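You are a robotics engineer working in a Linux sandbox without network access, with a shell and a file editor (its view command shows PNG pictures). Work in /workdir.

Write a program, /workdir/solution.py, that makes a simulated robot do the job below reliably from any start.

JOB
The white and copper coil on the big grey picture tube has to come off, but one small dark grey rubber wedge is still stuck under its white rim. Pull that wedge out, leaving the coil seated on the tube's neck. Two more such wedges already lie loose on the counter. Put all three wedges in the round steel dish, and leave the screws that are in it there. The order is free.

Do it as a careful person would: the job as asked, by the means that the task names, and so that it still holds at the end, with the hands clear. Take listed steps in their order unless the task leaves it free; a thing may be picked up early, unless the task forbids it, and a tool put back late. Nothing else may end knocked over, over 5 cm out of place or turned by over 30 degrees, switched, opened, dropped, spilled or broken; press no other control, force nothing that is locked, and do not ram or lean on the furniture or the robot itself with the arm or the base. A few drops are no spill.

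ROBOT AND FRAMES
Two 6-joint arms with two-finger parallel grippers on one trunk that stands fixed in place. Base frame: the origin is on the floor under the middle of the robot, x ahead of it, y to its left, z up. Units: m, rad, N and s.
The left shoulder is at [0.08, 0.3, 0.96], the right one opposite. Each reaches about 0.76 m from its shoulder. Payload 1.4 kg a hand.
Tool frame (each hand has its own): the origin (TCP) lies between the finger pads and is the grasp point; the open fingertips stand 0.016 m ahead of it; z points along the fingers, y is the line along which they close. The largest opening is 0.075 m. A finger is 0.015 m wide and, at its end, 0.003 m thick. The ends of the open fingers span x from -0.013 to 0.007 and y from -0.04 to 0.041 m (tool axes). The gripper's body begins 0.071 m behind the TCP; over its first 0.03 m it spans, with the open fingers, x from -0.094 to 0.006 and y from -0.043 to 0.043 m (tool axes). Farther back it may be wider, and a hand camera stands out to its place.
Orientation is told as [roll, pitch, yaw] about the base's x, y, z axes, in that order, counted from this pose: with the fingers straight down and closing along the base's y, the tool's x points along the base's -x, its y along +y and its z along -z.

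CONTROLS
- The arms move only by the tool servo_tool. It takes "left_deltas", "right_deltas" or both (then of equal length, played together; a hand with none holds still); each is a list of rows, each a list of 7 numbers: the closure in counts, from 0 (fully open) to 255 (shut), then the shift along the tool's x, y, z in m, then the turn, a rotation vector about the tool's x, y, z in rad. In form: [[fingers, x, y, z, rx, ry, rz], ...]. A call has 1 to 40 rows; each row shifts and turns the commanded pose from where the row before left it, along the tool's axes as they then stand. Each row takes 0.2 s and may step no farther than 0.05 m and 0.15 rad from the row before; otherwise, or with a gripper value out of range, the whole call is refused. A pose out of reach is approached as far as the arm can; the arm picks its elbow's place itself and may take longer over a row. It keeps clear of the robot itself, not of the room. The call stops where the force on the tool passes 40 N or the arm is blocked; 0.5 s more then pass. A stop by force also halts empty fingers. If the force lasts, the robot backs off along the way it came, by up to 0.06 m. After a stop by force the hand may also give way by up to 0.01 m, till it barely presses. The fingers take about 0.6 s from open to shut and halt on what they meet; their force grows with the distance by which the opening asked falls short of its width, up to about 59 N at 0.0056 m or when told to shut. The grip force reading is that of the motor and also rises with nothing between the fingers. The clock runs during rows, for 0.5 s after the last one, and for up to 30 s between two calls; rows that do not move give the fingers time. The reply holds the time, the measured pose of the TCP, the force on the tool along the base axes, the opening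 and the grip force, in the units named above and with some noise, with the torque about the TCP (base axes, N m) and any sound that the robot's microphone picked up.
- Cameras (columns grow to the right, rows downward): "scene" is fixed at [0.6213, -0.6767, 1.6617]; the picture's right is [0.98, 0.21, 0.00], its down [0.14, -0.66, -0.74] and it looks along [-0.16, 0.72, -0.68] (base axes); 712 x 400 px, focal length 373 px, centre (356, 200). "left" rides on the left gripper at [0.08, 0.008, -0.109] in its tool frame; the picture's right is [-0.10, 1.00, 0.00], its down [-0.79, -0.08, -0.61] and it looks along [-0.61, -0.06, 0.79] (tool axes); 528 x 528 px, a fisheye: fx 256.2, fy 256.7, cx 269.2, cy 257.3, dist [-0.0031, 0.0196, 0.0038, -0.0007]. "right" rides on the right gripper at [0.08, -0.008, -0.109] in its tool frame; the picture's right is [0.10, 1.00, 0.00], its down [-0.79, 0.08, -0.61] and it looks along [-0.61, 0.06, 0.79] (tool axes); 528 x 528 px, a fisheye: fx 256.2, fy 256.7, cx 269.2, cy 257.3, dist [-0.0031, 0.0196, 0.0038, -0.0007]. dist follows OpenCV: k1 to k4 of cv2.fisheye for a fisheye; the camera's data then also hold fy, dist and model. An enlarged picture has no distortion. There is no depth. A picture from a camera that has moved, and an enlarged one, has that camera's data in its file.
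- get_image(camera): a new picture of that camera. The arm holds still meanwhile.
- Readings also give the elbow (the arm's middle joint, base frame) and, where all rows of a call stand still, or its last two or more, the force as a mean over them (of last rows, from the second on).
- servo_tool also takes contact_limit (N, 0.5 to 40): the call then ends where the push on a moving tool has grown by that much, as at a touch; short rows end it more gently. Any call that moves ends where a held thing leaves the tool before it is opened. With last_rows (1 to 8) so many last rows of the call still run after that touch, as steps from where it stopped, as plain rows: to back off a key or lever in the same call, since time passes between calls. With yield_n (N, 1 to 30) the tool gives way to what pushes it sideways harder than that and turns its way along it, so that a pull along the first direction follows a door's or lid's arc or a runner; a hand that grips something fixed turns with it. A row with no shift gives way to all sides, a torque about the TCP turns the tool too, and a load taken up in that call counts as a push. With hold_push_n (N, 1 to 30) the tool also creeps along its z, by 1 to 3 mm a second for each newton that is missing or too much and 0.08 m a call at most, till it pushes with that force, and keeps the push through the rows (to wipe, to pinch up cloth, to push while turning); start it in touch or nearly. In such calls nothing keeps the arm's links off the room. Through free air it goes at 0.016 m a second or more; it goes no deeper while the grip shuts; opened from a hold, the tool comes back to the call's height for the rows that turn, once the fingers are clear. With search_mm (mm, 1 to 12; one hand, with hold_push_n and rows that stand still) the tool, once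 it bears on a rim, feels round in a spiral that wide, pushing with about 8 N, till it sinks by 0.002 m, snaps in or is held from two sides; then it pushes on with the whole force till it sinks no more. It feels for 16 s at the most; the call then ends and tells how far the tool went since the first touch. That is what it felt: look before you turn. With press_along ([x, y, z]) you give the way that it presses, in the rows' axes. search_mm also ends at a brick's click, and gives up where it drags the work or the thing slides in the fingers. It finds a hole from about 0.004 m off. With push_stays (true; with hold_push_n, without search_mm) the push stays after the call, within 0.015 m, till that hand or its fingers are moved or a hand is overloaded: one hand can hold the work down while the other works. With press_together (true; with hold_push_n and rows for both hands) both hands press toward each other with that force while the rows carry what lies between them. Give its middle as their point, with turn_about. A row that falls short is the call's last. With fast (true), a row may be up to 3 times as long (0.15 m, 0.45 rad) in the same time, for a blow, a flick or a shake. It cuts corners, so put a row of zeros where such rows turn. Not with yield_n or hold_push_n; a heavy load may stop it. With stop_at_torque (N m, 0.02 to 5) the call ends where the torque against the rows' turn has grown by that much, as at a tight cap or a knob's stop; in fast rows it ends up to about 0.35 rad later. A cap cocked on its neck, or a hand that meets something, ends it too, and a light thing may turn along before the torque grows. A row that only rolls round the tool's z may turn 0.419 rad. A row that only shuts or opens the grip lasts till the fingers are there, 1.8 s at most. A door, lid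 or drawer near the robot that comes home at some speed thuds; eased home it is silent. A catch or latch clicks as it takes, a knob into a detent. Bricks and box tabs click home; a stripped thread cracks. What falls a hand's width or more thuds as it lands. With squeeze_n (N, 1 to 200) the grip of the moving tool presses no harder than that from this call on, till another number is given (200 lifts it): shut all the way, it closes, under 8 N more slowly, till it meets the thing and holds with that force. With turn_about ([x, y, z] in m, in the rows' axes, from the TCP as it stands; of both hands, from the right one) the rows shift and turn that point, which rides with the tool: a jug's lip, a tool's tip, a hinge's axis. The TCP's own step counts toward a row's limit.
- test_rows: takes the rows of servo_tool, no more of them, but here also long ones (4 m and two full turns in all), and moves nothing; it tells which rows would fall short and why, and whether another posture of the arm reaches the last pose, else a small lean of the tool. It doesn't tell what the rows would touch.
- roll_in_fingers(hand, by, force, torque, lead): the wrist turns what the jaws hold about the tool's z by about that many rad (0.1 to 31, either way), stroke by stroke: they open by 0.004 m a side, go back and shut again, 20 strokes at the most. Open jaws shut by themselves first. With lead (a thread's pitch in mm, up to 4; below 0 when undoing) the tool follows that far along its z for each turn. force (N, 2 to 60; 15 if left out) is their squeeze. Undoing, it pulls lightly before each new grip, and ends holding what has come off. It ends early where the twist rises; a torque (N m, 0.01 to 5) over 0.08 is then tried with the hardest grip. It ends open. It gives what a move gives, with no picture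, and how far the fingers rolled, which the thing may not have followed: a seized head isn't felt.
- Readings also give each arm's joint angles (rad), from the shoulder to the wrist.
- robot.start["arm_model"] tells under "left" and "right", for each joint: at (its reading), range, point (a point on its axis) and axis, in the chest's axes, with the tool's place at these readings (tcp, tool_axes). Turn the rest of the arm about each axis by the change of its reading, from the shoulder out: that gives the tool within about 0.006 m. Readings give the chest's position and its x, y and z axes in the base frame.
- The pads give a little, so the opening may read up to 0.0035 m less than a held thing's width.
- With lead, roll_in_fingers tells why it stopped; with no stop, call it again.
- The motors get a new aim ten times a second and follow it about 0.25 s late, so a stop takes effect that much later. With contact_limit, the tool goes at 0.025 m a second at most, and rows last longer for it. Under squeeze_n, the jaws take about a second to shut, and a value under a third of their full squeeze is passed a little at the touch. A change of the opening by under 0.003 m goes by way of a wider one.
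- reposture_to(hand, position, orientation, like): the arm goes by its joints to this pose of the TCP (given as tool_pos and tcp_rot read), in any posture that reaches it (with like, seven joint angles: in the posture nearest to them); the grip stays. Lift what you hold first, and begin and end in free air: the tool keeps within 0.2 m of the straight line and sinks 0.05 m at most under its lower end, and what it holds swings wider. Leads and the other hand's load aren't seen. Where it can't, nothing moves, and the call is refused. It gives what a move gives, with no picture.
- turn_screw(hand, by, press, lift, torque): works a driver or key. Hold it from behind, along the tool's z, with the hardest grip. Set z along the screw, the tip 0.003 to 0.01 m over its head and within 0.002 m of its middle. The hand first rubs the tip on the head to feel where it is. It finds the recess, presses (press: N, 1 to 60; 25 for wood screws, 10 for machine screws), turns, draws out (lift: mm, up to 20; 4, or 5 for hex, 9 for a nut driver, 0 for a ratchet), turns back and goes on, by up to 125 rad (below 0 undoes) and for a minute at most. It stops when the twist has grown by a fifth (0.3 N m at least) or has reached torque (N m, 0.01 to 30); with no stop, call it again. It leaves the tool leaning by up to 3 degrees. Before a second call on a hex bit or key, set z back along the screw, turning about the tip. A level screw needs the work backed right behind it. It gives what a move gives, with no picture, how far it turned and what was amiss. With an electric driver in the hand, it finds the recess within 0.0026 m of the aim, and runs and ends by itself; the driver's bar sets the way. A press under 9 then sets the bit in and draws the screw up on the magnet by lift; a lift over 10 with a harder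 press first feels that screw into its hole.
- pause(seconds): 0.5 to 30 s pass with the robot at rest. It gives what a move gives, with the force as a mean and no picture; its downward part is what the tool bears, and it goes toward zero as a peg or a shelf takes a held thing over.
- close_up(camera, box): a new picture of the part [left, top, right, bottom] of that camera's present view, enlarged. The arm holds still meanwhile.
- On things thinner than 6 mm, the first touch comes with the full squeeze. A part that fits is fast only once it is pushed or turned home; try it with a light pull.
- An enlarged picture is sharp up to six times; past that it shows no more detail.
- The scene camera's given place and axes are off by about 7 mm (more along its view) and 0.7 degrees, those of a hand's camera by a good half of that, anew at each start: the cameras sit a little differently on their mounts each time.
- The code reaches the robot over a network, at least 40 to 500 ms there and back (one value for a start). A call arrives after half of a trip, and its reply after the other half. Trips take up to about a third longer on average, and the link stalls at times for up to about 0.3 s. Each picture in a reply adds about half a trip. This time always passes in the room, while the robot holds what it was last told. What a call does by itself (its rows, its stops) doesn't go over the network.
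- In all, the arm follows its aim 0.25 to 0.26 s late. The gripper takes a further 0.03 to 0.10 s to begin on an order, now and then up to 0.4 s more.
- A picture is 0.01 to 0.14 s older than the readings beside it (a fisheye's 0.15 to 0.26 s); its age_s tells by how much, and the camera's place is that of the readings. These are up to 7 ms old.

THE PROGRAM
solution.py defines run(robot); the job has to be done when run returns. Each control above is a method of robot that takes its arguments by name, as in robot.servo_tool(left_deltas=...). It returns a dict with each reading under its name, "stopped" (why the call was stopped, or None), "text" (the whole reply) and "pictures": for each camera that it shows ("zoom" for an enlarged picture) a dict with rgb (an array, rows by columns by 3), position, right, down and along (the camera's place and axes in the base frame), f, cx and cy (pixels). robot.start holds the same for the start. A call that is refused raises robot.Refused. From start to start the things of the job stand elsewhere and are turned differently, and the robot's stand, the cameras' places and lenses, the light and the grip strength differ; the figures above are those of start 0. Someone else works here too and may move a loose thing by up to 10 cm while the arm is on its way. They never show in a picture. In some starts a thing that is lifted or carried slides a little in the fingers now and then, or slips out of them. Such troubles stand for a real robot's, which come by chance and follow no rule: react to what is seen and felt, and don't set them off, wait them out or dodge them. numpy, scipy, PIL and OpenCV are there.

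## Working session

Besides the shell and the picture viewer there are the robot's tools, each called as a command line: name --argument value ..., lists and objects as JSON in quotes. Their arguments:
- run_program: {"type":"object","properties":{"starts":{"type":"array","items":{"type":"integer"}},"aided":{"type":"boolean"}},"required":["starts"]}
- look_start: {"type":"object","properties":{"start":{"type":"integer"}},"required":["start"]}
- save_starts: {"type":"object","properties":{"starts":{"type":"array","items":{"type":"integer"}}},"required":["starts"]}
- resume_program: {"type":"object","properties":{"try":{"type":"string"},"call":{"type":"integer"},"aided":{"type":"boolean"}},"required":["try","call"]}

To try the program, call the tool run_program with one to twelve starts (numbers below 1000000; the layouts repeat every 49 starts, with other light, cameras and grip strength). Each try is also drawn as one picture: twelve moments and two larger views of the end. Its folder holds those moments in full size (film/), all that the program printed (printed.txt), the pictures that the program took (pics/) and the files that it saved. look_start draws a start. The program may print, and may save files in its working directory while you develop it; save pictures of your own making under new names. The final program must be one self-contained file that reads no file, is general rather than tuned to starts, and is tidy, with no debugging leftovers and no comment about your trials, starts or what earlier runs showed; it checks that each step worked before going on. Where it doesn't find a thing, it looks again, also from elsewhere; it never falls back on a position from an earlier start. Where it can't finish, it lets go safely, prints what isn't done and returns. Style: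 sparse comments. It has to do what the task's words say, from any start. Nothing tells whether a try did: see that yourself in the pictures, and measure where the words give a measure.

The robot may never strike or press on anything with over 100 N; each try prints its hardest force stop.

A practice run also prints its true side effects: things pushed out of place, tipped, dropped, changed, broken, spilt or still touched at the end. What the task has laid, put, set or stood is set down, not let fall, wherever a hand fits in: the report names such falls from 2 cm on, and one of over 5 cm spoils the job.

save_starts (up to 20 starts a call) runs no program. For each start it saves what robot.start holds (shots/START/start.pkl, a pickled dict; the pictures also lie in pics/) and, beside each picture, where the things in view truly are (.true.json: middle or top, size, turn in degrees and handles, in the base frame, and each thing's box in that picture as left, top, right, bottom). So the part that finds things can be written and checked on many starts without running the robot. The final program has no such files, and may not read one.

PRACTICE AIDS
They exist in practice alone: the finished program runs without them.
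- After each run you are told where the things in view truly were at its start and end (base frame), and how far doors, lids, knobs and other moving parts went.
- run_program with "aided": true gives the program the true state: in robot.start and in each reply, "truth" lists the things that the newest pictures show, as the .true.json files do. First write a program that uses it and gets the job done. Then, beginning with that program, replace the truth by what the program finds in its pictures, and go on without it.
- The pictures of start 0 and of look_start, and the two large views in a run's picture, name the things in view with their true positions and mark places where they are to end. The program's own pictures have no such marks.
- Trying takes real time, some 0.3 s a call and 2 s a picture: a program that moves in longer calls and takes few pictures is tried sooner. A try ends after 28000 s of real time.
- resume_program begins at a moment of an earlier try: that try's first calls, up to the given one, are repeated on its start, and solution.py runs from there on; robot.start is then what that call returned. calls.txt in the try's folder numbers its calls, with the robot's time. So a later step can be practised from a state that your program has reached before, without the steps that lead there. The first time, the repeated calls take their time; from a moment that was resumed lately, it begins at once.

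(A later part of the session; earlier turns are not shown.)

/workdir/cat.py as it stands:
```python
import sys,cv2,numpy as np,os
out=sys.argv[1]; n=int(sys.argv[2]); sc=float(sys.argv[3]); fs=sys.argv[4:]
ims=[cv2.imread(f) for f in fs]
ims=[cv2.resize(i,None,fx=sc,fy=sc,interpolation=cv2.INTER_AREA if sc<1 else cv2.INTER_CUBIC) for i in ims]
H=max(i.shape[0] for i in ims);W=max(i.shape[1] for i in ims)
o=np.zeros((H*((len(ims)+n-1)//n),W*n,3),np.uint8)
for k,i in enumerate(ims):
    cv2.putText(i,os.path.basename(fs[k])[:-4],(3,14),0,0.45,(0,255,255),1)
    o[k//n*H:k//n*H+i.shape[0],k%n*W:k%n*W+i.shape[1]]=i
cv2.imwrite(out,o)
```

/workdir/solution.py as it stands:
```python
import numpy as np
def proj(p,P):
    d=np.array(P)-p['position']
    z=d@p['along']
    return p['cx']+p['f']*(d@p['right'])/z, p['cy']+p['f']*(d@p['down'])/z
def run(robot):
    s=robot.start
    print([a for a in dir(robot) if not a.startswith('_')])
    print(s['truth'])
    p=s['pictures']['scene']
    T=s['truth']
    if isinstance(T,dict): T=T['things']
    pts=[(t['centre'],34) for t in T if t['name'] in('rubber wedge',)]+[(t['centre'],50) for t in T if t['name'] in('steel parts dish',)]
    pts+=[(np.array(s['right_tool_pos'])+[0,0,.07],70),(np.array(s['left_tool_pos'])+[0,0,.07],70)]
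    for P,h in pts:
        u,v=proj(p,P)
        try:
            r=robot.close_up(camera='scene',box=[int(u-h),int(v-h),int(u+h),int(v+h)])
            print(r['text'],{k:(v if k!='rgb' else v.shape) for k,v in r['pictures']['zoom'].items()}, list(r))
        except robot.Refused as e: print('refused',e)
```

```bash
cd /workdir; cat > kin2.py <<'E'
import numpy as np,pickle,json
from scipy.spatial.transform import Rotation as Rot
DOWN=np.diag([-1.,1,-1])
def Rx(a): c,s=np.cos(a),np.sin(a); return np.array([[1,0,0],[0,c,-s],[0,s,c]])
def Ry(a): c,s=np.cos(a),np.sin(a); return np.array([[c,0,s],[0,1,0],[-s,0,c]])
def Rz(a): c,s=np.cos(a),np.sin(a); return np.array([[c,-s,0],[s,c,0],[0,0,1]])
LO=np.array([-2.58309,-1.53589,.03491,-1.53589,.03491,-2.05949]);HI=np.array([3.01942,2.05949,3.05433,1.53589,3.10669,2.05949])
L1=.264;L2=np.hypot(.245,.06);OFF=np.arctan2(.06,.245)
def ik(side,p,R):
    sg=1 if side=='right' else -1
    W=p-.1662*R[:,2]-.044*R[:,0]-np.array([.06,-.3*sg,.96])
    a=np.arctan2(W[1],W[0]); M=Rz(-a)@R; z=M[:,2]
    yaw=np.arcsin(np.clip(z[1],-1,1)); pitch=np.arctan2(-z[2],z[0])
    N=(Ry(pitch)@Rz(yaw)).T@M
    roll=np.arctan2(N[2,1],N[1,1])
    r=np.hypot(W[0],W[1])-.02-.074*np.cos(pitch); h=W[2]+.074*np.sin(pitch)
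    d=np.hypot(r,h)
    if d>L1+L2: return None,d
    e=np.arccos((d*d-L1*L1-L2*L2)/(2*L1*L2))
    q2=np.arctan2(r,h)-np.arctan2(L2*np.sin(e),L1+L2*np.cos(e)); q3=e+OFF
    q4=pitch-q2-(q3-np.pi/2)
    return np.array([sg*a,q2,q3,q4,np.pi/2-sg*yaw,sg*roll]),d
if __name__=='__main__':
    import kin
    st=pickle.load(open('shots/0/start.pkl','rb'))
    for side in('left','right'):
        a=kin.Arm(st,side); q=np.array([.3,.5,1.4,.6,1.1,.7]); print(ik(side,*a.fk(q)))
    for i in range(49):
        T=json.load(open(f'shots/{i}/pics/000_scene.true.json'))['things']
        for w in [t for t in T if t['name']=='rubber wedge']:
            p=np.array(w['centre']); out=[]
            if w['tilt'] and i not in(0,2,4,22,31): continue
            for side in ('right','left'):
              for k in range(4):
                best=None
                for b in sorted(range(-45,46,5),key=abs):
                    for th in sorted(range(-75,76,3),key=abs):
                        R=Rz(np.radians(w['yaw']+90*k))@Rx(np.radians(b))@Ry(np.radians(th))@DOWN
                        if (R@[.08,0,-.109])[2]+p[2]<.93 or (R@[-.094,0,-.071])[2]+p[2]-.043*abs(R[2,1])<.915: continue
                        q,d=ik(side,p,R)
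                        if q is None or d>.505 or (q<LO+.08).any() or (q>HI-.08).any(): continue
                        best=(b,th);break
                    if best:break
                if best: out.append(f"{side[0]}{'WL'[k%2]}{best}")
            print(i,p[:2],w['yaw'],*out)
E
python3 kin2.py
```

```text
(array([0.30019581, 0.49952827, 1.40009315, 0.60009584, 1.10003961,
       0.70024521]), np.float64(0.43187454683132404))
(array([0.29997497, 0.49986935, 1.40031859, 0.59996758, 1.09997538,
       0.69993151]), np.float64(0.4318426760129675))
0 [0.651 0.219] -167.0 lL(30, -54) lW(0, -54) lL(-35, 15)
0 [ 0.638 -0.104] 99.0 rW(-30, -3) rW(30, 0) rL(0, -39) lW(45, -39)
0 [ 0.654 -0.309] -162.0 rL(20, -27) rW(0, -36) rL(-20, 9)
1 [ 0.691 -0.055] -40.0 rW(40, -30) rL(-40, -39) rW(-40, 9)
1 [ 0.659 -0.118] -109.0 rL(10, -42) rW(-20, -39)
2 [0.601 0.219] -167.0 lL(10, -75) lW(0, -45) lL(0, 75)
2 [ 0.563 -0.247] 171.0 rL(0, 9) rW(0, -15) rL(0, -30)
2 [ 0.639 -0.201] 118.0 rW(-20, 3) rW(15, -42) rL(0, -36)
3 [ 0.678 -0.093] 61.0 rW(-25, -39) rL(25, -42)
3 [ 0.641 -0.149] -1.0 rW(0, -39) rL(-20, -39) rL(25, 0)
4 [0.701 0.219] -167.0 lL(45, -39) lW(0, -63)
4 [ 0.696 -0.109] 41.0 rW(-30, -42) rL(-35, 15) rL(35, -33)
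4 [ 0.633 -0.273] -1.0 rW(0, -30) rL(-20, -6) rL(20, 0)
5 [ 0.729 -0.192] -53.0 rW(40, -30) rL(-45, -39) rW(-40, 9)
5 [ 0.662 -0.252] -84.0 rW(30, 0) rL(0, -39) rW(-30, 0)
6 [ 0.679 -0.11 ] -59.0 rW(35, -21) rL(-25, -42) rW(-35, 0)
6 [ 0.662 -0.243] -35.0 rW(5, -42) rL(-10, -42)
7 [ 0.672 -0.131] 90.0 rW(-30, -30) rW(30, 15) rL(15, -42)
7 [ 0.601 -0.208] 119.0 rW(-5, 24) rW(10, -27) rL(0, -27)
8 [ 0.56  -0.216] -15.0 rW(0, -18) rL(0, -24) rL(0, 3)
8 [ 0.552 -0.305] 41.0 rW(0, -12) rL(0, -12)
9 [ 0.678 -0.16 ] 81.0 rW(-25, -42) rW(30, 6) rL(10, -42)
9 [ 0.574 -0.323] 71.0 rW(0, -36) rW(0, 15) rL(0, -18)
10 [ 0.629 -0.168] 111.0 rW(-25, 0) rW(25, 0) rL(0, -33)
10 [ 0.502 -0.304] 64.0 rW(0, 0) rW(0, 0) rL(0, 0)
11 [ 0.627 -0.158] -95.0 rW(15, 21) rL(0, -36) rW(-15, -39)
11 [ 0.578 -0.282] -139.0 rL(0, -24) rW(0, -21)
12 [ 0.558 -0.241] -92.0 rW(0, 21) rL(0, -15) rW(-5, -3)
12 [ 0.531 -0.378] -22.0 rW(0, -9) rL(0, -6) rL(0, 0)
13 [ 0.629 -0.146] -162.0 rL(25, 0) rW(0, -36) rL(-25, 0)
13 [ 0.48  -0.203] 143.0 rW(0, 0) rL(0, 0) lL(35, -33) lW(-45, -39) lL(-40, 0)
14 [ 0.554 -0.218] -174.0 rL(5, 0) rW(0, -15) rL(-5, 0)
14 [ 0.682 -0.256] 170.0 rL(30, 0) rW(0, -42) rL(-30, -18)
15 [ 0.641 -0.068] -165.0 rL(35, 0) rW(0, -42) rL(-30, -21) lL(40, -39) lW(-40, -39)
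15 [ 0.526 -0.197] -104.0 rW(0, 0) rL(0, -9) rW(0, -6) lW(40, -33) lL(-40, -39)
16 [ 0.638 -0.05 ] 8.0 rW(10, -42) rL(-30, -24) rL(30, 3) lW(-35, -39) lL(35, -39)
16 [ 0.652 -0.13 ] 170.0 rL(20, 21) rW(5, -42) rL(-20, -39)
17 [ 0.634 -0.118] -134.0 rL(15, -39) rW(0, -42) rL(-15, 21)
17 [ 0.561 -0.3  ] 42.0 rW(0, -15) rL(0, -18)
18 [ 0.637 -0.206] 71.0 rW(-10, -42) rW(10, 21) rL(0, -36)
18 [ 0.478 -0.164] -179.0 rL(0, 0) rW(0, 0) rL(0, 0) lL(15, -39) lW(-15, -42)
19 [ 0.597 -0.294] -33.0 rW(0, -24) rL(0, -33)
19 [ 0.521 -0.351] 40.0 rW(0, -3) rL(0, -3)
20 [ 0.715 -0.204] -106.0 rW(35, 12) rL(30, -42) rW(-35, -33)
20 [ 0.7   -0.141] 3.0 rL(-40, -12) rL(40, 0)
21 [ 0.643 -0.126] 3.0 rW(0, -39) rL(-25, -24) rL(25, 6)
21 [ 0.541 -0.171] -62.0 rW(0, -24) rL(0, -15) rW(0, 6) lL(-40, -27) lL(40, 6)
22 [0.701 0.169] -167.0 lL(45, -45) lW(0, -69)
22 [ 0.735 -0.268] -86.0 rW(45, 0) rW(-45, 0)
22 [ 0.578 -0.226] -114.0 rW(0, 21) rL(0, -21) rW(0, -27)
23 [ 0.617 -0.188] 130.0 rW(0, 33) rW(5, -42) rL(0, -33)
23 [ 0.527 -0.174] 116.0 rW(0, 0) rW(0, -9) rL(0, -12) lL(40, 0) lW(45, -39) lL(-40, -21)
24 [ 0.673 -0.174] 97.0 rW(-35, 0) rW(35, 0) rL(0, -42)
24 [ 0.661 -0.269] 125.0 rW(-35, 15) rW(15, -36) rL(0, -42)
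25 [ 0.7   -0.298] -130.0 rL(20, -42) rW(-20, -42)
25 [ 0.577 -0.227] 8.0 rW(0, -21) rL(-10, 0) rL(10, 0)
26 [ 0.722 -0.254] 23.0 rW(-40, -39) rL(-40, 0) rL(35, -36)
26 [ 0.685 -0.307] 102.0 rW(-30, 0) rW(30, -18) rL(0, -42)
27 [ 0.6   -0.239] 145.0 rW(0, -30) rL(0, -30)
27 [ 0.581 -0.35 ] -111.0 rW(0, 30) rL(0, -21) rW(-5, -27)
28 [ 0.686 -0.1  ] -165.0 rL(40, 0) rL(-40, 0)
28 [ 0.553 -0.234] -142.0 rL(0, -15) rW(0, -15) rL(0, 9)
29 [ 0.688 -0.197] -157.0 rL(30, -36) rW(-15, -42) rL(-35, 0)
29 [ 0.527 -0.181] -6.0 rW(0, -9) rL(0, -9) rL(0, 0) lW(-35, -39) lL(35, -36)
30 [ 0.656 -0.143] -70.0 rW(30, -6) rL(0, -42) rW(-30, 0)
30 [ 0.646 -0.26 ] -95.0 rW(25, 0) rL(0, -33) rW(-25, 0)
31 [0.651 0.319] -167.0 lL(40, -9) lW(0, -51) lL(-40, 0)
31 [ 0.684 -0.13 ] 164.0 rL(30, 18) rW(20, -42) rL(-25, -42)
31 [ 0.549 -0.181] -133.0 rL(0, -18) rW(0, -15) rL(0, 27)
32 [ 0.659 -0.221] -10.0 rW(0, -39) rL(-20, -42) rL(25, 0)
32 [ 0.62  -0.326] 130.0 rW(0, -36) rL(0, -33)
33 [ 0.66  -0.207] -121.0 rL(5, -42) rW(-10, -42)
33 [ 0.725 -0.243] 174.0 rL(40, 0) rL(-40, -21)
34 [ 0.628 -0.219] 105.0 rW(-20, 0) rW(20, -9) rL(0, -30)
34 [ 0.638 -0.326] 6.0 rW(0, -33) rL(-20, 0) rL(20, -15)
35 [ 0.57  -0.229] 26.0 rW(0, -18) rL(0, 12) rL(0, -36)
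35 [ 0.515 -0.343] 8.0 rW(0, -3) rL(0, 0) rL(0, 0)
36 [ 0.69  -0.238] -124.0 rL(15, -42) rW(-20, -39)
36 [ 0.596 -0.323] -159.0 rL(0, -42) rW(0, -24) rL(0, 21)
37 [ 0.679 -0.164] 86.0 rW(-30, -27) rW(30, 9) rL(10, -42)
37 [ 0.537 -0.168] 27.0 rW(0, -15) rL(0, 6) rL(0, -21) lW(-40, -21) lW(40, 0) lL(45, -39)
38 [ 0.625 -0.164] 164.0 rL(5, 30) rW(0, -36) rL(-10, -39)
38 [ 0.566 -0.321] -57.0 rW(0, -18) rL(0, -18)
39 [ 0.666 -0.128] -118.0 rL(15, -42) rW(-15, -42)
39 [ 0.6   -0.186] 109.0 rW(-15, 0) rW(15, -9) rL(0, -27)
40 [ 0.591 -0.233] 92.0 rW(-15, 0) rW(15, 0) rL(0, -24)
40 [ 0.522 -0.288] 59.0 rW(0, -3) rW(0, 15) rL(0, -6)
41 [ 0.651 -0.102] -143.0 rL(25, -36) rW(-5, -42) rL(-30, 0)
41 [ 0.681 -0.262] 62.0 rW(-20, -39) rW(20, 24) rL(10, -42)
42 [ 0.679 -0.268] 169.0 rL(30, 0) rW(0, -42) rL(-30, -15)
42 [ 0.522 -0.361] 129.0 rW(0, -6) rL(0, -6)
43 [ 0.661 -0.099] 83.0 rW(-25, -39) rW(25, 21) rL(15, -42)
43 [ 0.675 -0.185] 108.0 rW(-35, 0) rW(30, -21) rL(0, -42)
44 [ 0.621 -0.17 ] 49.0 rW(0, -36) rL(5, -39)
44 [ 0.67  -0.204] -79.0 rW(30, -3) rL(0, -42) rW(-30, 0)
45 [ 0.639 -0.165] -8.0 rW(0, -39) rL(-20, -27) rL(20, 6)
45 [ 0.6   -0.388] -91.0 rW(15, -3) rL(0, -24) rW(-15, 0)
46 [ 0.641 -0.177] -19.0 rW(0, -39) rL(-10, -42) rL(10, 24)
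46 [ 0.682 -0.248] 7.0 rW(0, -42) rL(-35, 0) rL(35, 0)
47 [ 0.683 -0.224] -143.0 rL(20, -42) rW(-10, -42) rL(-20, 24)
47 [ 0.738 -0.288] 125.0 rW(35, -39) rL(-40, -39)
48 [ 0.544 -0.123] 123.0 rW(0, 27) rW(5, -18) rL(0, -18) lL(35, 0) lW(20, -42) lL(-35, -18)
48 [ 0.595 -0.208] -57.0 rW(5, -33) rL(0, -24) rW(0, 27)
```

```bash
cd /workdir; head -c 900 runs/005_start0/printed.txt; cat > base.py <<'E'
import numpy as np,pickle,time
from scipy.spatial.transform import Rotation as Rot
np.set_printoptions(precision=4,suppress=True,linewidth=200)
DOWN=np.diag([-1.,1,-1])
def Rx(a): c,s=np.cos(a),np.sin(a); return np.array([[1,0,0],[0,c,-s],[0,s,c]])
def Ry(a): c,s=np.cos(a),np.sin(a); return np.array([[c,0,s],[0,1,0],[-s,0,c]])
def Rz(a): c,s=np.cos(a),np.sin(a); return np.array([[c,-s,0],[s,c,0],[0,0,1]])
def ori(yaw,tilt,lean=0): return Rz(np.radians(yaw))@Rx(np.radians(lean))@Ry(-np.radians(tilt))@DOWN
LOG=[]
class Hand:
    def __init__(s,robot,side):
        s.robot=robot;s.side=side;s.take(robot.start);s.cp=s.p.copy();s.cR=s.R.copy();s.g=0
    def take(s,r):
        s.r=r;s.p=np.array(r[s.side+'_tool_pos']);s.R=Rot.from_euler('xyz',r[s.side+'_tcp_rot']).as_matrix()@DOWN
    def move(s,p=None,R=None,g=None,step=.03,turn=.12,still=0,**kw):
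        p=s.cp if p is None else np.array(p,float);R=s.cR if R is None else R
        if g is not None:s.g=g
        w=Rot.from_matrix(s.cR.T@R).as_rotvec()
        n=int(max(1,np.ceil(np.linalg.norm(p-s.cp)/step),np.ceil(np.linalg.norm(w)/turn)))
        rows=[];Rk=s.cR
        for k in range(n):
            rows.append([s.g,*map(float,Rk.T@(p-s.cp)/n),*map(float,w/n)]);Rk=Rk@Rot.from_rotvec(w/n).as_matrix()
        rows+=[[s.g,0,0,0,0,0,0]]*still
        r=s.robot.servo_tool(**{s.side+'_deltas':rows},**kw);s.take(r);s.cp=p;s.cR=R
        print(s.side,'t',r['t'],'cmd',p,'err mm',((s.p-p)*1e3).round(1),'deg',np.degrees(Rot.from_matrix(s.R@R.T).as_rotvec()).round(1),'F',r[s.side+'_ft_force'],'gap',r[s.side+'_finger_gap'],r[s.side+'_gripper_force'],r['stopped'],list(r['pictures']))
        return r
    def snap(s,tag='',box=None,cam=None):
        cam=cam or s.side
        r=s.robot.get_image(camera=cam) if box is None else s.robot.close_up(camera=cam,box=box)
        LOG.append(dict(tag=tag,side=s.side,cam=cam,pic=list(r['pictures'].values())[0],truth=r.get('truth'),p=s.p,R=s.R,q=s.r[s.side+'_joint angles'],gap=s.r[s.side+'_finger_gap'],text=r['text']))
        return LOG[-1]['pic']
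def dump(): pickle.dump(LOG,open('log.pkl','wb'))
E
cat > body.py <<'E'
def run(robot):
    h=Hand(robot,'right');l=Hand(robot,'left')
    r=h.move();print(r['text'])
    h.move();h.move()
    for g in(0,60,120,180,220,255):
        h.move(g=g,still=2);h.snap(f'g{g}')
    p=h.snap('gz',[170,150,370,350]);print({k:v for k,v in p.items() if k!='rgb'},LOG[-1]['text'],LOG[-1]['truth'])
    h.move(h.cp+[0,0,.13],g=0)
    h.move();h.move()
    for P,R in [((.45,-.27,1.08),ori(0,20)),((.52,-.2,1.05),ori(15,30)),((.55,-.12,1.03),ori(20,35)),((.5,-.08,1.0),ori(25,30)),((.5,-.08,1.05),ori(25,30)),((.5,-.12,1.0),ori(25,30)),((.6,-.12,.98),ori(20,40)),((.6,-.28,.98),ori(0,40)),((.55,-.25,.98),ori(60,20,-20)),((.5,-.2,.98),ori(-60,10,15)),((.5,-.2,.98),ori(0,5))]:
        h.move(P,R);h.snap('v')
    h.move((.35,-.3,1.03),ori(0,10))
    l.move(l.cp+[0,0,.13])
    for P,R in [((.4,.3,1.15),ori(0,40)),((.52,.2,1.16),ori(13,50)),((.58,.2,1.13),ori(13,55)),((.6,.21,1.09),ori(13,55))]:
        l.move(P,R);l.snap('v');l.snap('z',[190,170,350,330])
    for P,R in [((.5,.1,1.13),ori(-20,50)),((.49,-.03,1.05),ori(-35,45)),((.49,-.03,1.0),ori(-35,35))]:
        l.move(P,R);l.snap('v')
    dump()
E
cat base.py body.py > solution.py
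```

```text
['Refused', 'start']
[{'name': 'rubber wedge', 'centre': [0.651, 0.219, 1.05], 'size': [0.042, 0.019, 0.014], 'yaw': -167.0, 'tilt': 17, 'foot_top_z': [1.037, 1.063]}, {'name': 'steel parts dish', 'centre': [0.52, -0.06, 0.921], 'size': [0.15, 0.146, 0.042], 'yaw': -90.0, 'tilt': 0, 'foot_top_z': [0.9, 0.942]}, {'name': 'rubber wedge', 'centre': [0.638, -0.104, 0.907], 'size': [0.042, 0.019, 0.014], 'yaw': 99.0, 'tilt': 0, 'foot_top_z': [0.9, 0.914]}, {'name': 'rubber wedge', 'centre': [0.654, -0.309, 0.906], 'size': [0.042, 0.019, 0.013], 'yaw': -162.0, 'tilt': 0, 'foot_top_z': [0.9, 0.913]}, {'name': 'enamel mug', 'centre': [0.52, -0.455, 0.94], 'size': [0.118, 0.086, 0.08], 'yaw': -180.0, 'tilt': 0, 'foot_top_z': [0.9, 0.98], 'handles': [[0.463, -0.455, 0.951]]}, {'name': 'tube screw', 'centre': [0.52, -0.086, 0.925], 'size': [0.021, 0.021, 0.022], 'yaw': -90.0, 'tilt': 0, 'foot_top_z
```

run_program --starts '[0]' --aided true

```text
start 0: the program ran to its end; ended at 69 s after 61 calls; force stops 0; side effects: none; picture: runs/006_start0/film.png
truly, at the start (base frame, m): rubber wedge middle [0.651, 0.219, 1.05], turned -167.0 degrees; steel parts dish middle [0.52, -0.06, 0.921], turned -90.0 degrees; rubber wedge middle [0.638, -0.104, 0.907], turned 99.0 degrees; rubber wedge middle [0.654, -0.309, 0.906], turned -162.0 degrees; enamel mug middle [0.52, -0.455, 0.94], turned -180.0 degrees; tube screw middle [0.52, -0.086, 0.925], turned -90.0 degrees; tube screw middle [0.497, -0.047, 0.925], turned -10.0 degrees; tube screw middle [0.543, -0.047, 0.925], turned -50.0 degrees; water bottle middle [0.64, -0.455, 1.006], turned -90.0 degrees; stove kettle middle [0.545, -0.605, 1.012], turned 180.0 degrees; kettle lid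 middle [0.528, -0.605, 1.037], turned 180.0 degrees; lid middle [0.64, -0.455, 1.11], turned -90.0 degrees; picture tube middle [0.766, 0.25, 1.066], turned -60.0 degrees
truly, at the end (base frame, m): rubber wedge middle [0.651, 0.219, 1.05], turned -167.0 degrees; steel parts dish middle [0.52, -0.06, 0.921], turned -90.0 degrees; rubber wedge middle [0.638, -0.104, 0.907], turned 99.0 degrees; rubber wedge middle [0.654, -0.309, 0.906], turned -162.0 degrees; tube screw middle [0.497, -0.047, 0.925], turned -10.0 degrees; tube screw middle [0.543, -0.047, 0.925], turned -50.0 degrees; tube screw middle [0.52, -0.086, 0.925], turned -90.0 degrees; enamel mug middle [0.52, -0.455, 0.94], turned -180.0 degrees; picture tube middle [0.766, 0.25, 1.066], turned -60.0 degrees; water bottle middle [0.64, -0.455, 1.006], turned -90.0 degrees; deflection yoke middle [0.74, 0.24, 1.11], turned -60.0 degrees; yoke clamp screw middle [0.744, 0.214, 1.159], turned to 0.0 degrees (shut 0.0, open 1080.0); lid middle [0.64, -0.455, 1.11], turned -90.0 degrees; kettle lid middle [0.528, -0.605, 1.037], turned 180.0 degrees; stove kettle middle [0.545, -0.605, 1.012], turned 180.0 degrees; flat screwdriver middle [0.928, -0.18, 0.912], turned 0.0 degrees
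truly, parts that move: yoke clamp screw turns from 0 (shut) to 1080 (open) degrees: 0 at the start, 0 to 0 on the way, 0 at the end
-0.1, -1.8] gap 0.0749 0.2 None []
right t 21.5 cmd [ 0.45 -0.27  1.08] err mm [-1.2 -1.   2. ] deg [ 0.2 -0.3 -0. ] F [3.5, -0.6, 3.3] gap 0.0749 0.1 None []
right t 23.6 cmd [ 0.52 -0.2   1.05] err mm [-2.7 -3.3  1.7] deg [-0.2  0.3 -0.7] F [-0.1, 0.1, -0.4] gap 0.0749 0.0 None []
right t 25.5 cmd [ 0.55 -0.12  1.03] err mm [-3.3 -1.1  2.9] deg [-0.1  0.2  0.2] F [3.2, 0.2, 1.9] gap 0.0749 0.1 None []
right t 27.4 cmd [ 0.5  -0.08  1.  ] err mm [ 0.6  0.5 -3.6] deg [-0.1  0.5  0. ] F [2.9, -0.2, 0.2] gap 0.0749 0.1 None []
right t 29.1 cmd [ 0.5  -0.08  1.05] err mm [-0.6 -0.3  3.3] deg [ 0.2 -0.3  0.1] F [-8.7, -4.2, -6.4] gap 0.0749 0.1 None []
right t 31.0 cmd [ 0.5  -0.12  1.  ] err mm [ 1.3  0.4 -2.8] deg [-0.4  0.5 -0.3] F [8.5, 3.7, 3.7] gap 0.0749 0.1 None []
right t 33.1 cmd [ 0.6  -0.12  0.98] err mm [-4.7  1.7  2. ] deg [-0.4  0.1  0.5] F [-8.6, -2.5, -2.6] gap 0.0749 0.2 None []
right t 35.6 cmd [ 0.6  -0.28  0.98] err mm [ 0.7  0.9 -5.7] deg [-0.   0.6  0.5] F [7.8, 0.3, 3.1] gap 0.0749 0.1 None []
right t 38.9 cmd [ 0.55 -0.25  0.98] err mm [ 1.5 -1.1 -5.8] deg [ 0.1  0.5 -0.5] F [7.0, 0.4, 0.7] gap 0.0749 0.0 None []
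right t 43.8 cmd [ 0.5  -0.2   0.98] err mm [ 2.5  0.4 -3.5] deg [-0.1  0.1  0.4] F [1.7, 0.7, 0.1] gap 0.0749 0.1 None []
right t 46.8 cmd [ 0.5  -0.2   0.98] err mm [-1.4 -2.   2.1] deg [  2.9  -3.6 -15.4] F [-7.1, -2.0, -3.1] gap 0.0749 0.0 None []
right t 49.5 cmd [ 0.35 -0.3   1.03] err mm [-21.   42.  -13.9] deg [  3.2  -3.1 -15.3] F [2.1, 0.4, 2.3] gap 0.0749 0.1 None []
left t 51.4 cmd [0.3067 0.3004 1.0149] err mm [-0.4  0.4 -2.9] deg [-0.   0.5  0.1] F [-0.5, 0.1, -2.2] gap 0.0749 0.0 None []
left t 53.5 cmd [0.4  0.3  1.15] err mm [ 0.3  0.4 -4.5] deg [ 0.2  1.1 -0. ] F [3.5, 1.4, 4.3] gap 0.0749 0.2 None []
left t 56.5 cmd [0.52 0.2  1.16] err mm [-0.6  1.2  2.6] deg [-0.3 -0.4 -0.4] F [-8.4, 4.7, -8.4] gap 0.0749 0.0 None []
left t 59.1 cmd [0.58 0.2  1.13] err mm [-1.9 -1.3  2.6] deg [-0.3  0.2 -0.3] F [-6.5, 1.2, -3.9] gap 0.0749 0.1 None []
left t 61.4 cmd [0.6  0.21 1.09] err mm [ 0.3 -1.6 -0.1] deg [ 0.   0.2 -0. ] F [4.5, -1.8, 4.1] gap 0.0749 0.1 None []
left t 64.4 cmd [0.5  0.1  1.13] err mm [ 3.6  0.3 -8.8] deg [0.2 0.4 0.5] F [4.0, -1.4, 1.4] gap 0.0749 0.0 None []
left t 66.9 cmd [ 0.49 -0.03  1.05] err mm [0.5 2.9 2.1] deg [ 0.  -0.3  0.7] F [-2.3, 2.6, -2.0] gap 0.0749 0.1 None []
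left t 68.6 cmd [ 0.49 -0.03  1.  ] err mm [0.9 0.5 4.4] deg [-0.3 -0.9  0.2] F [-9.8, 8.7, -4.9] gap 0.0749 0.0 None []
```

```bash
cd /workdir; head -c 4800 runs/006_start0/printed.txt; ls runs/006_start0 runs/006_start0/pics | tr '\n' ' '; python3 cat.py v/a.png 4 0.75 $(ls runs/006_start0/pics/*right.png | tail -n 17 | sed -n '1p;6,17p' | head -12);  python3 cat.py v/b.png 4 0.75 $(ls runs/006_start0/pics/*.png | tail -n 11)
```

```text
right t 0.9 cmd [ 0.3062 -0.2998  0.8842] err mm [ 0.  -0.1  0. ] deg [0. 0. 0.] F [0.4, -0.4, 0.2] gap 0.0749 0.1 None []
t: 0.9
left_tool_pos: [0.3067, 0.3006, 0.8849]
left_tcp_rot: [-0.007, -0.005, 0.002]
left_ft_force: [1.1, -1.1, -0.5]
left_mean force: [-0.04, 0.13, 0.16]
left_wrist_torque: [0.01, -0.01, 0.0]
left_finger_gap: 0.0749
left_gripper_force: 0.1
left_joint angles: [-0.005, 0.138, 0.0, 2.065, 0.934, 1.564, -0.003]
left_elbow: [0.1152, 0.2983, 1.2203]
right_tool_pos: [0.3062, -0.2999, 0.8842]
right_tcp_rot: [0.007, -0.002, 0.002]
right_ft_force: [0.4, -0.4, 0.2]
right_mean force: [-0.26, -0.57, 0.09]
right_wrist_torque: [-0.02, 0.0, 0.03]
right_finger_gap: 0.0749
right_gripper_force: 0.1
right_joint angles: [-0.003, 0.14, 0.0, 2.065, 0.934, 1.564, -0.005]
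right_elbow: [0.1169, -0.299, 1.2206]
right joints allow a turn about the tool's z of: [2.094, -2.094]
chest position: [-0.0001, 0.0, 0.9601]
chest axes: [[1.0, 0.0, 0.0], [0.0, 1.0, 0.0], [0.0, 0.0, 1.0]]
right t 2.0 cmd [ 0.3062 -0.2998  0.8842] err mm [ 0.  -0.1  0. ] deg [0. 0. 0.] F [-0.3, -0.7, -0.3] gap 0.0749 0.0 None []
right t 3.0 cmd [ 0.3062 -0.2998  0.8842] err mm [ 0.  -0.1  0. ] deg [0. 0. 0.] F [0.0, -0.4, 0.6] gap 0.0749 0.0 None []
right t 4.5 cmd [ 0.3062 -0.2998  0.8842] err mm [ 0.  -0.1  0. ] deg [0. 0. 0.] F [-0.1, 0.2, -0.9] gap 0.0749 0.0 None []
right t 6.4 cmd [ 0.3062 -0.2998  0.8842] err mm [ 0.  -0.1  0. ] deg [0. 0. 0.] F [-0.3, -0.1, 0.0] gap 0.0566 0.1 None []
right t 8.5 cmd [ 0.3062 -0.2998  0.8842] err mm [ 0.  -0.1  0. ] deg [0. 0. 0.] F [0.0, -0.3, 0.0] gap 0.0401 0.0 None []
right t 10.6 cmd [ 0.3062 -0.2998  0.8842] err mm [ 0.  -0.2  0. ] deg [0. 0. 0.] F [-0.5, 0.0, -0.5] gap 0.0222 0.0 None []
right t 12.5 cmd [ 0.3062 -0.2998  0.8842] err mm [ 0.  -0.2  0. ] deg [0. 0. 0.] F [-0.1, 0.0, -0.4] gap 0.0097 0.0 None []
right t 14.5 cmd [ 0.3062 -0.2998  0.8842] err mm [ 0.  -0.1  0. ] deg [0. 0. 0.] F [0.2, 0.9, 0.2] gap 0.0 45.4 None []
{'position': array([ 0.2253, -0.3087,  0.9936]), 'right': array([-0.0989,  0.9951,  0.0064]), 'down': array([0.7852, 0.0741, 0.6148]), 'along': array([ 0.6113,  0.0658, -0.7886]), 'f': 601.9, 'cx': 261.5, 'cy': 285.0, 'age_s': 0.175} 2.35 times; it has an f, cx and cy of its own [{'name': 'rubber wedge', 'centre': [0.651, 0.219, 1.05], 'size': [0.042, 0.019, 0.014], 'yaw': -167.0, 'tilt': 17, 'foot_top_z': [1.037, 1.063]}, {'name': 'steel parts dish', 'centre': [0.52, -0.06, 0.921], 'size': [0.15, 0.146, 0.042], 'yaw': -90.0, 'tilt': 0, 'foot_top_z': [0.9, 0.942]}, {'name': 'rubber wedge', 'centre':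 [0.638, -0.104, 0.907], 'size': [0.042, 0.019, 0.014], 'yaw': 99.0, 'tilt': 0, 'foot_top_z': [0.9, 0.914]}, {'name': 'rubber wedge', 'centre': [0.654, -0.309, 0.906], 'size': [0.042, 0.019, 0.013], 'yaw': -162.0, 'tilt': 0, 'foot_top_z': [0.9, 0.913]}, {'name': 'enamel mug', 'centre': [0.52, -0.455, 0.94], 'size': [0.118, 0.086, 0.08], 'yaw': -180.0, 'tilt': 0, 'foot_top_z': [0.9, 0.98], 'handles': [[0.463, -0.455, 0.951]]}, {'name': 'tube screw', 'centre': [0.52, -0.086, 0.925], 'size': [0.021, 0.021, 0.022], 'yaw': -90.0, 'tilt': 0, 'foot_top_z': [0.914, 0.936]}, {'name': 'tube screw', 'centre': [0.497, -0.047, 0.925], 'size': [0.021, 0.021, 0.022], 'yaw': -10.0, 'tilt': 0, 'foot_top_z': [0.914, 0.936]}, {'name': 'tube screw', 'centre': [0.543, -0.047, 0.925], 'size': [0.021, 0.021, 0.022], 'yaw': -50.0, 'tilt': 0, 'foot_top_z': [0.914, 0.936]}, {'name': 'water bottle', 'centre': [0.64, -0.455, 1.006], 'size': [0.064, 0.064, 0.213], 'yaw': -90.0, 'tilt': 0, 'foot_top_z': [0.9, 1.113]}, {'name': 'stove kettle', 'centre': [0.545, -0.605, 1.012], 'size': [0.232, 0.199, 0.224], 'yaw': 180.0, 'tilt': 0, 'foot_top_z': [0.9, 1.124], 'handles': [[0.528, -0.605, 1.111]]}, {'name': 'kettle lid', 'centre': [0.528, -0.605, 1.037], 'size': [0.098, 0.098, 0.037], 'yaw': 180.0, 'tilt': 0, 'foot_top_z': [1.019, 1.056], 'handles': [[0.528, -0.605, 1.052]]}, {'name': 'lid', 'centre': [0.64, -0.455, 1.11], 'size': [0.032, 0.032, 0.013], 'yaw': -90.0, 'tilt': 0, 'foot_top_z': [1.103, 1.116]}, {'name': 'picture tube', 'centre': [0.766, 0.25, 1.066], 'size': [0.488, 0.431, 0.332], 'yaw': -60.0, 'tilt': 0, 'foot_top_z': [0.9, 1.232]}]
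right t 17.3 cmd [ 0.3062 -0.2998  1.0142] err mm [-0.7 -0.3 -2.5] deg [-0.   0.5 -0.1] F [-0.5, 0.6, -2.5] gap 0.0749 0.0 None []
right t 18.3 cmd [ 0.3062 -0.2998  1.0142] err mm [-0.5 -0.2 -2.5] deg [-0.   0.5 -0.1] F [-0.8, -0.3, -1.6] gap 0.0749 0.1 None []
right t 19.4 cmd [ 0.3062 -0.2998  1.0142] err mm [-0.5 -0.2 -2.5] deg [-0.   0.5 -0.1] F [0.7, -0.1, -1.8] gap 0.0749 0.2 None []
right t 21.5 cmd [ 0.45 -0.27  1.08] err mm [-1.2 -1.   2. ] deg [ 0.2 -0.3 -0. ] F [3.5, -0.6, 3.3] gap 0.0749 0.1 None []
right t 23.6 cmd [ 0.52 -0.2   1.05] err mm [-2.7 -3.3  1runs/006_start0: calls.txt film film.png log.pkl pics printed.txt solution.py  runs/006_start0/pics: 000_left.json 000_left.png 000_right.json 000_right.png 000_scene.json 000_scene.png 005_right.json 005_right.png 008_right.json 008_right.png 010_right.json 010_right.png 012_right.json 012_right.png 015_right.json 015_right.png 017_right.json 017_right.png 018_zoom.json 018_zoom.png 024_right.json 024_right.png 027_right.json 027_right.png 029_right.json 029_right.png 031_right.json 031_right.png 034_right.json 034_right.png 036_right.json 036_right.png 038_right.json 038_right.png 041_right.json 041_right.png 043_right.json 043_right.png 046_right.json 046_right.png 048_right.json 048_right.png 053_left.json 053_left.png 054_zoom.json 054_zoom.png 057_left.json 057_left.png 058_zoom.json 058_zoom.png 060_left.json 060_left.png 061_zoom.json 061_zoom.png 063_left.json 063_left.png 065_zoom.json 065_zoom.png 067_left.json 067_left.png 070_left.json 070_left.png 072_left.json 072_left.png 
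```

View /workdir/v/a.png

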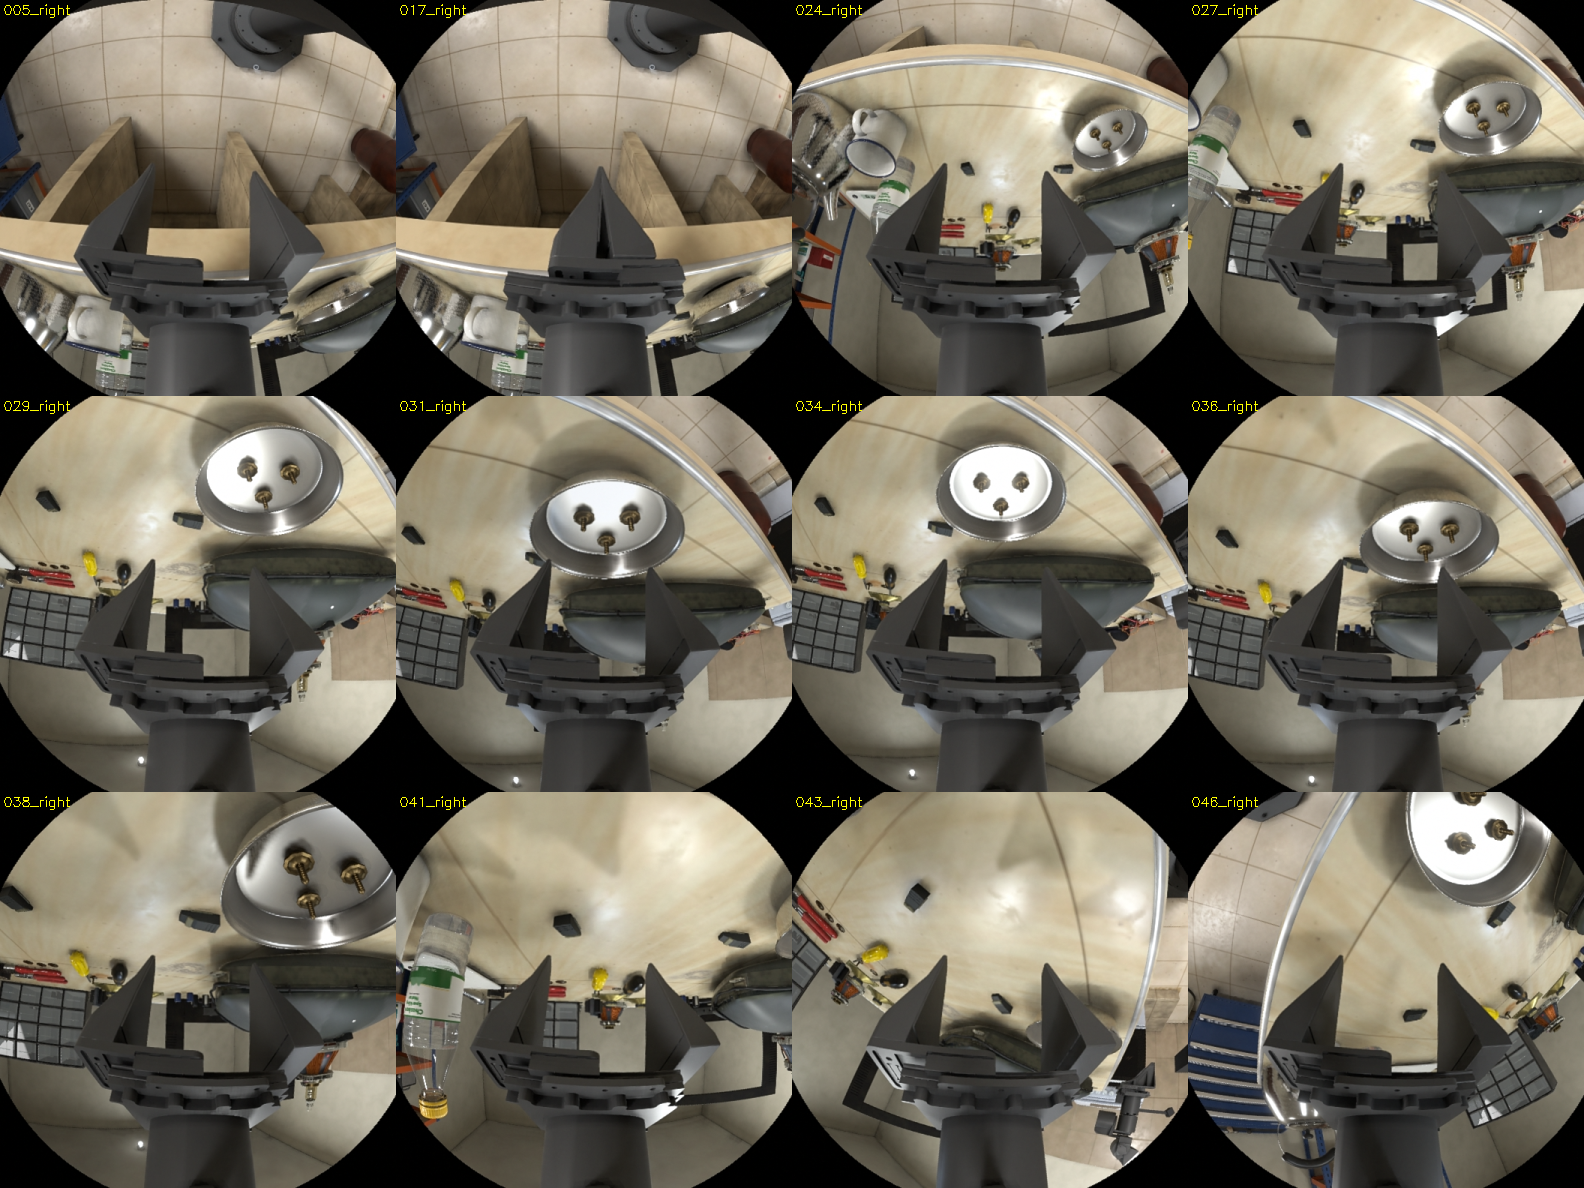

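View /workdir/v/b.png

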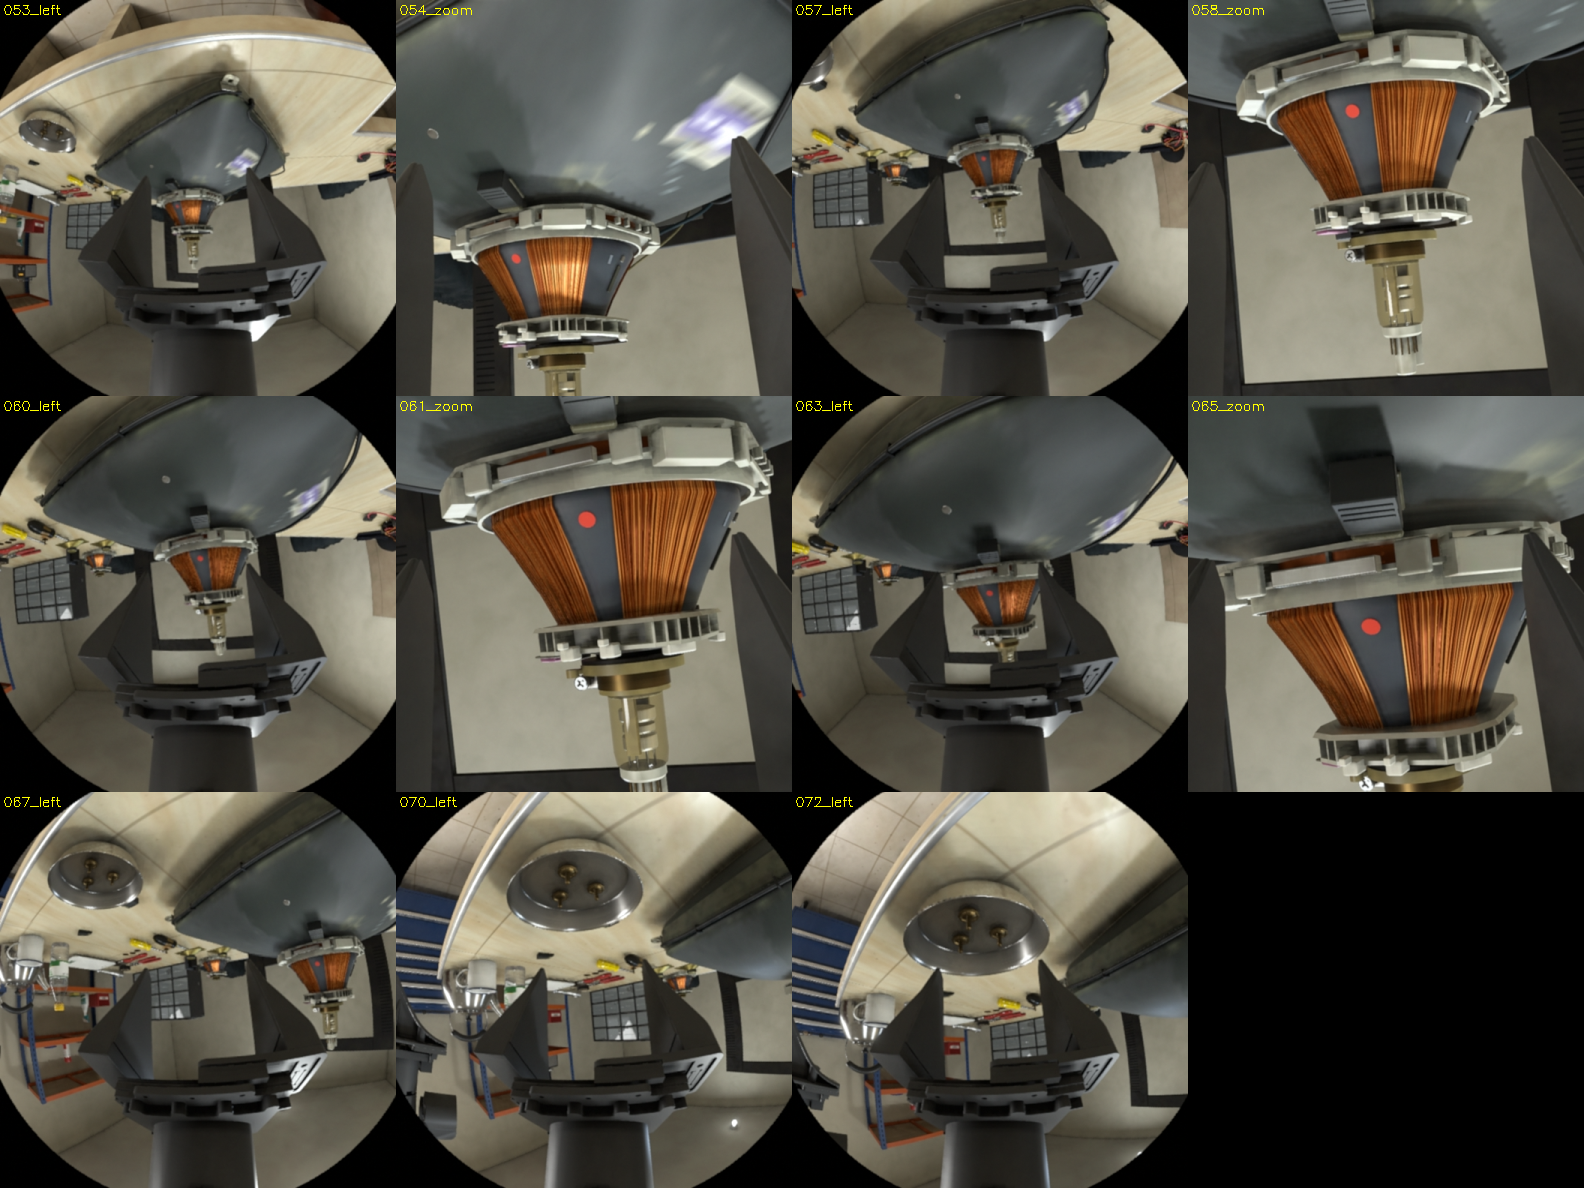

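```bash
cd /workdir; cat > vis.py <<'E'
import numpy as np,cv2,pickle
from kin2 import *
np.set_printoptions(precision=4,suppress=True,linewidth=200)
def camR(p): return np.array([p['right'],p['down'],p['along']]).T
def projc(p,X):
    X=np.atleast_2d(X)
    if p.get('model')=='fisheye':
        r=np.hypot(X[:,0],X[:,1])+1e-12;t=np.arctan2(r,X[:,2]);k=p['dist']
        td=t*(1+k[0]*t**2+k[1]*t**4+k[2]*t**6+k[3]*t**8)
        return np.c_[p['cx']+p['f']*td*X[:,0]/r,p['cy']+p['fy']*td*X[:,1]/r]
    return np.c_[p['cx']+p['f']*X[:,0]/X[:,2],p['cy']+p['f']*X[:,1]/X[:,2]]
def proj(p,P): return projc(p,(np.atleast_2d(P)-p['position'])@camR(p))
def line(im,uv,c,closed=False): cv2.polylines(im,[np.round(np.clip(uv,-3000,3000)*16).astype(np.int32)],closed,c,1,cv2.LINE_AA,4)
def overlay(p,T):
    im=p['rgb'][...,::-1].copy()
    a=np.linspace(0,2*np.pi,60)
    for t in T:
        c=np.array(t['centre'])
        if t['name']=='steel parts dish':
            line(im,proj(p,np.c_[c[0]+.074*np.cos(a),c[1]+.074*np.sin(a),a*0+.942]),(0,255,0))
        if t['name']=='tube screw': line(im,proj(p,[c-[0,0,.011],c+[0,0,.011]]),(0,0,255))
        if t['name']=='rubber wedge':
            R=Rz(np.radians(t['yaw']))@Ry(np.radians(t['tilt']))
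            for z in(-1,1): line(im,proj(p,c+(np.array([[1,1,z],[1,-1,z],[-1,-1,z],[-1,1,z]])*t['size']/2)@R.T),(255,0,255),True)
    return im
def sheet(ims,n,fn,sc=1):
    ims=[cv2.resize(i,None,fx=sc,fy=sc,interpolation=cv2.INTER_AREA if sc<1 else cv2.INTER_CUBIC) for i in ims]
    H=max(i.shape[0] for i in ims);W=max(i.shape[1] for i in ims)
    o=np.zeros((H*((len(ims)+n-1)//n),W*n,3),np.uint8)
    for k,i in enumerate(ims): o[k//n*H:k//n*H+i.shape[0],k%n*W:k%n*W+i.shape[1]]=i if i.ndim==3 else i[...,None]
    cv2.imwrite(fn,o)
if __name__=='__main__':
    L=pickle.load(open('runs/006_start0/log.pkl','rb'))
    T=L[0]['truth']
    ims=[overlay(e['pic'],T) for e in L if e['tag']=='v']
    sheet([ims[i][:340] for i in(0,1,2,3,4,6,7,8,9,12,14,17)],3,'v/a.png')
E
python3 vis.py
```

```text
(no output)
```

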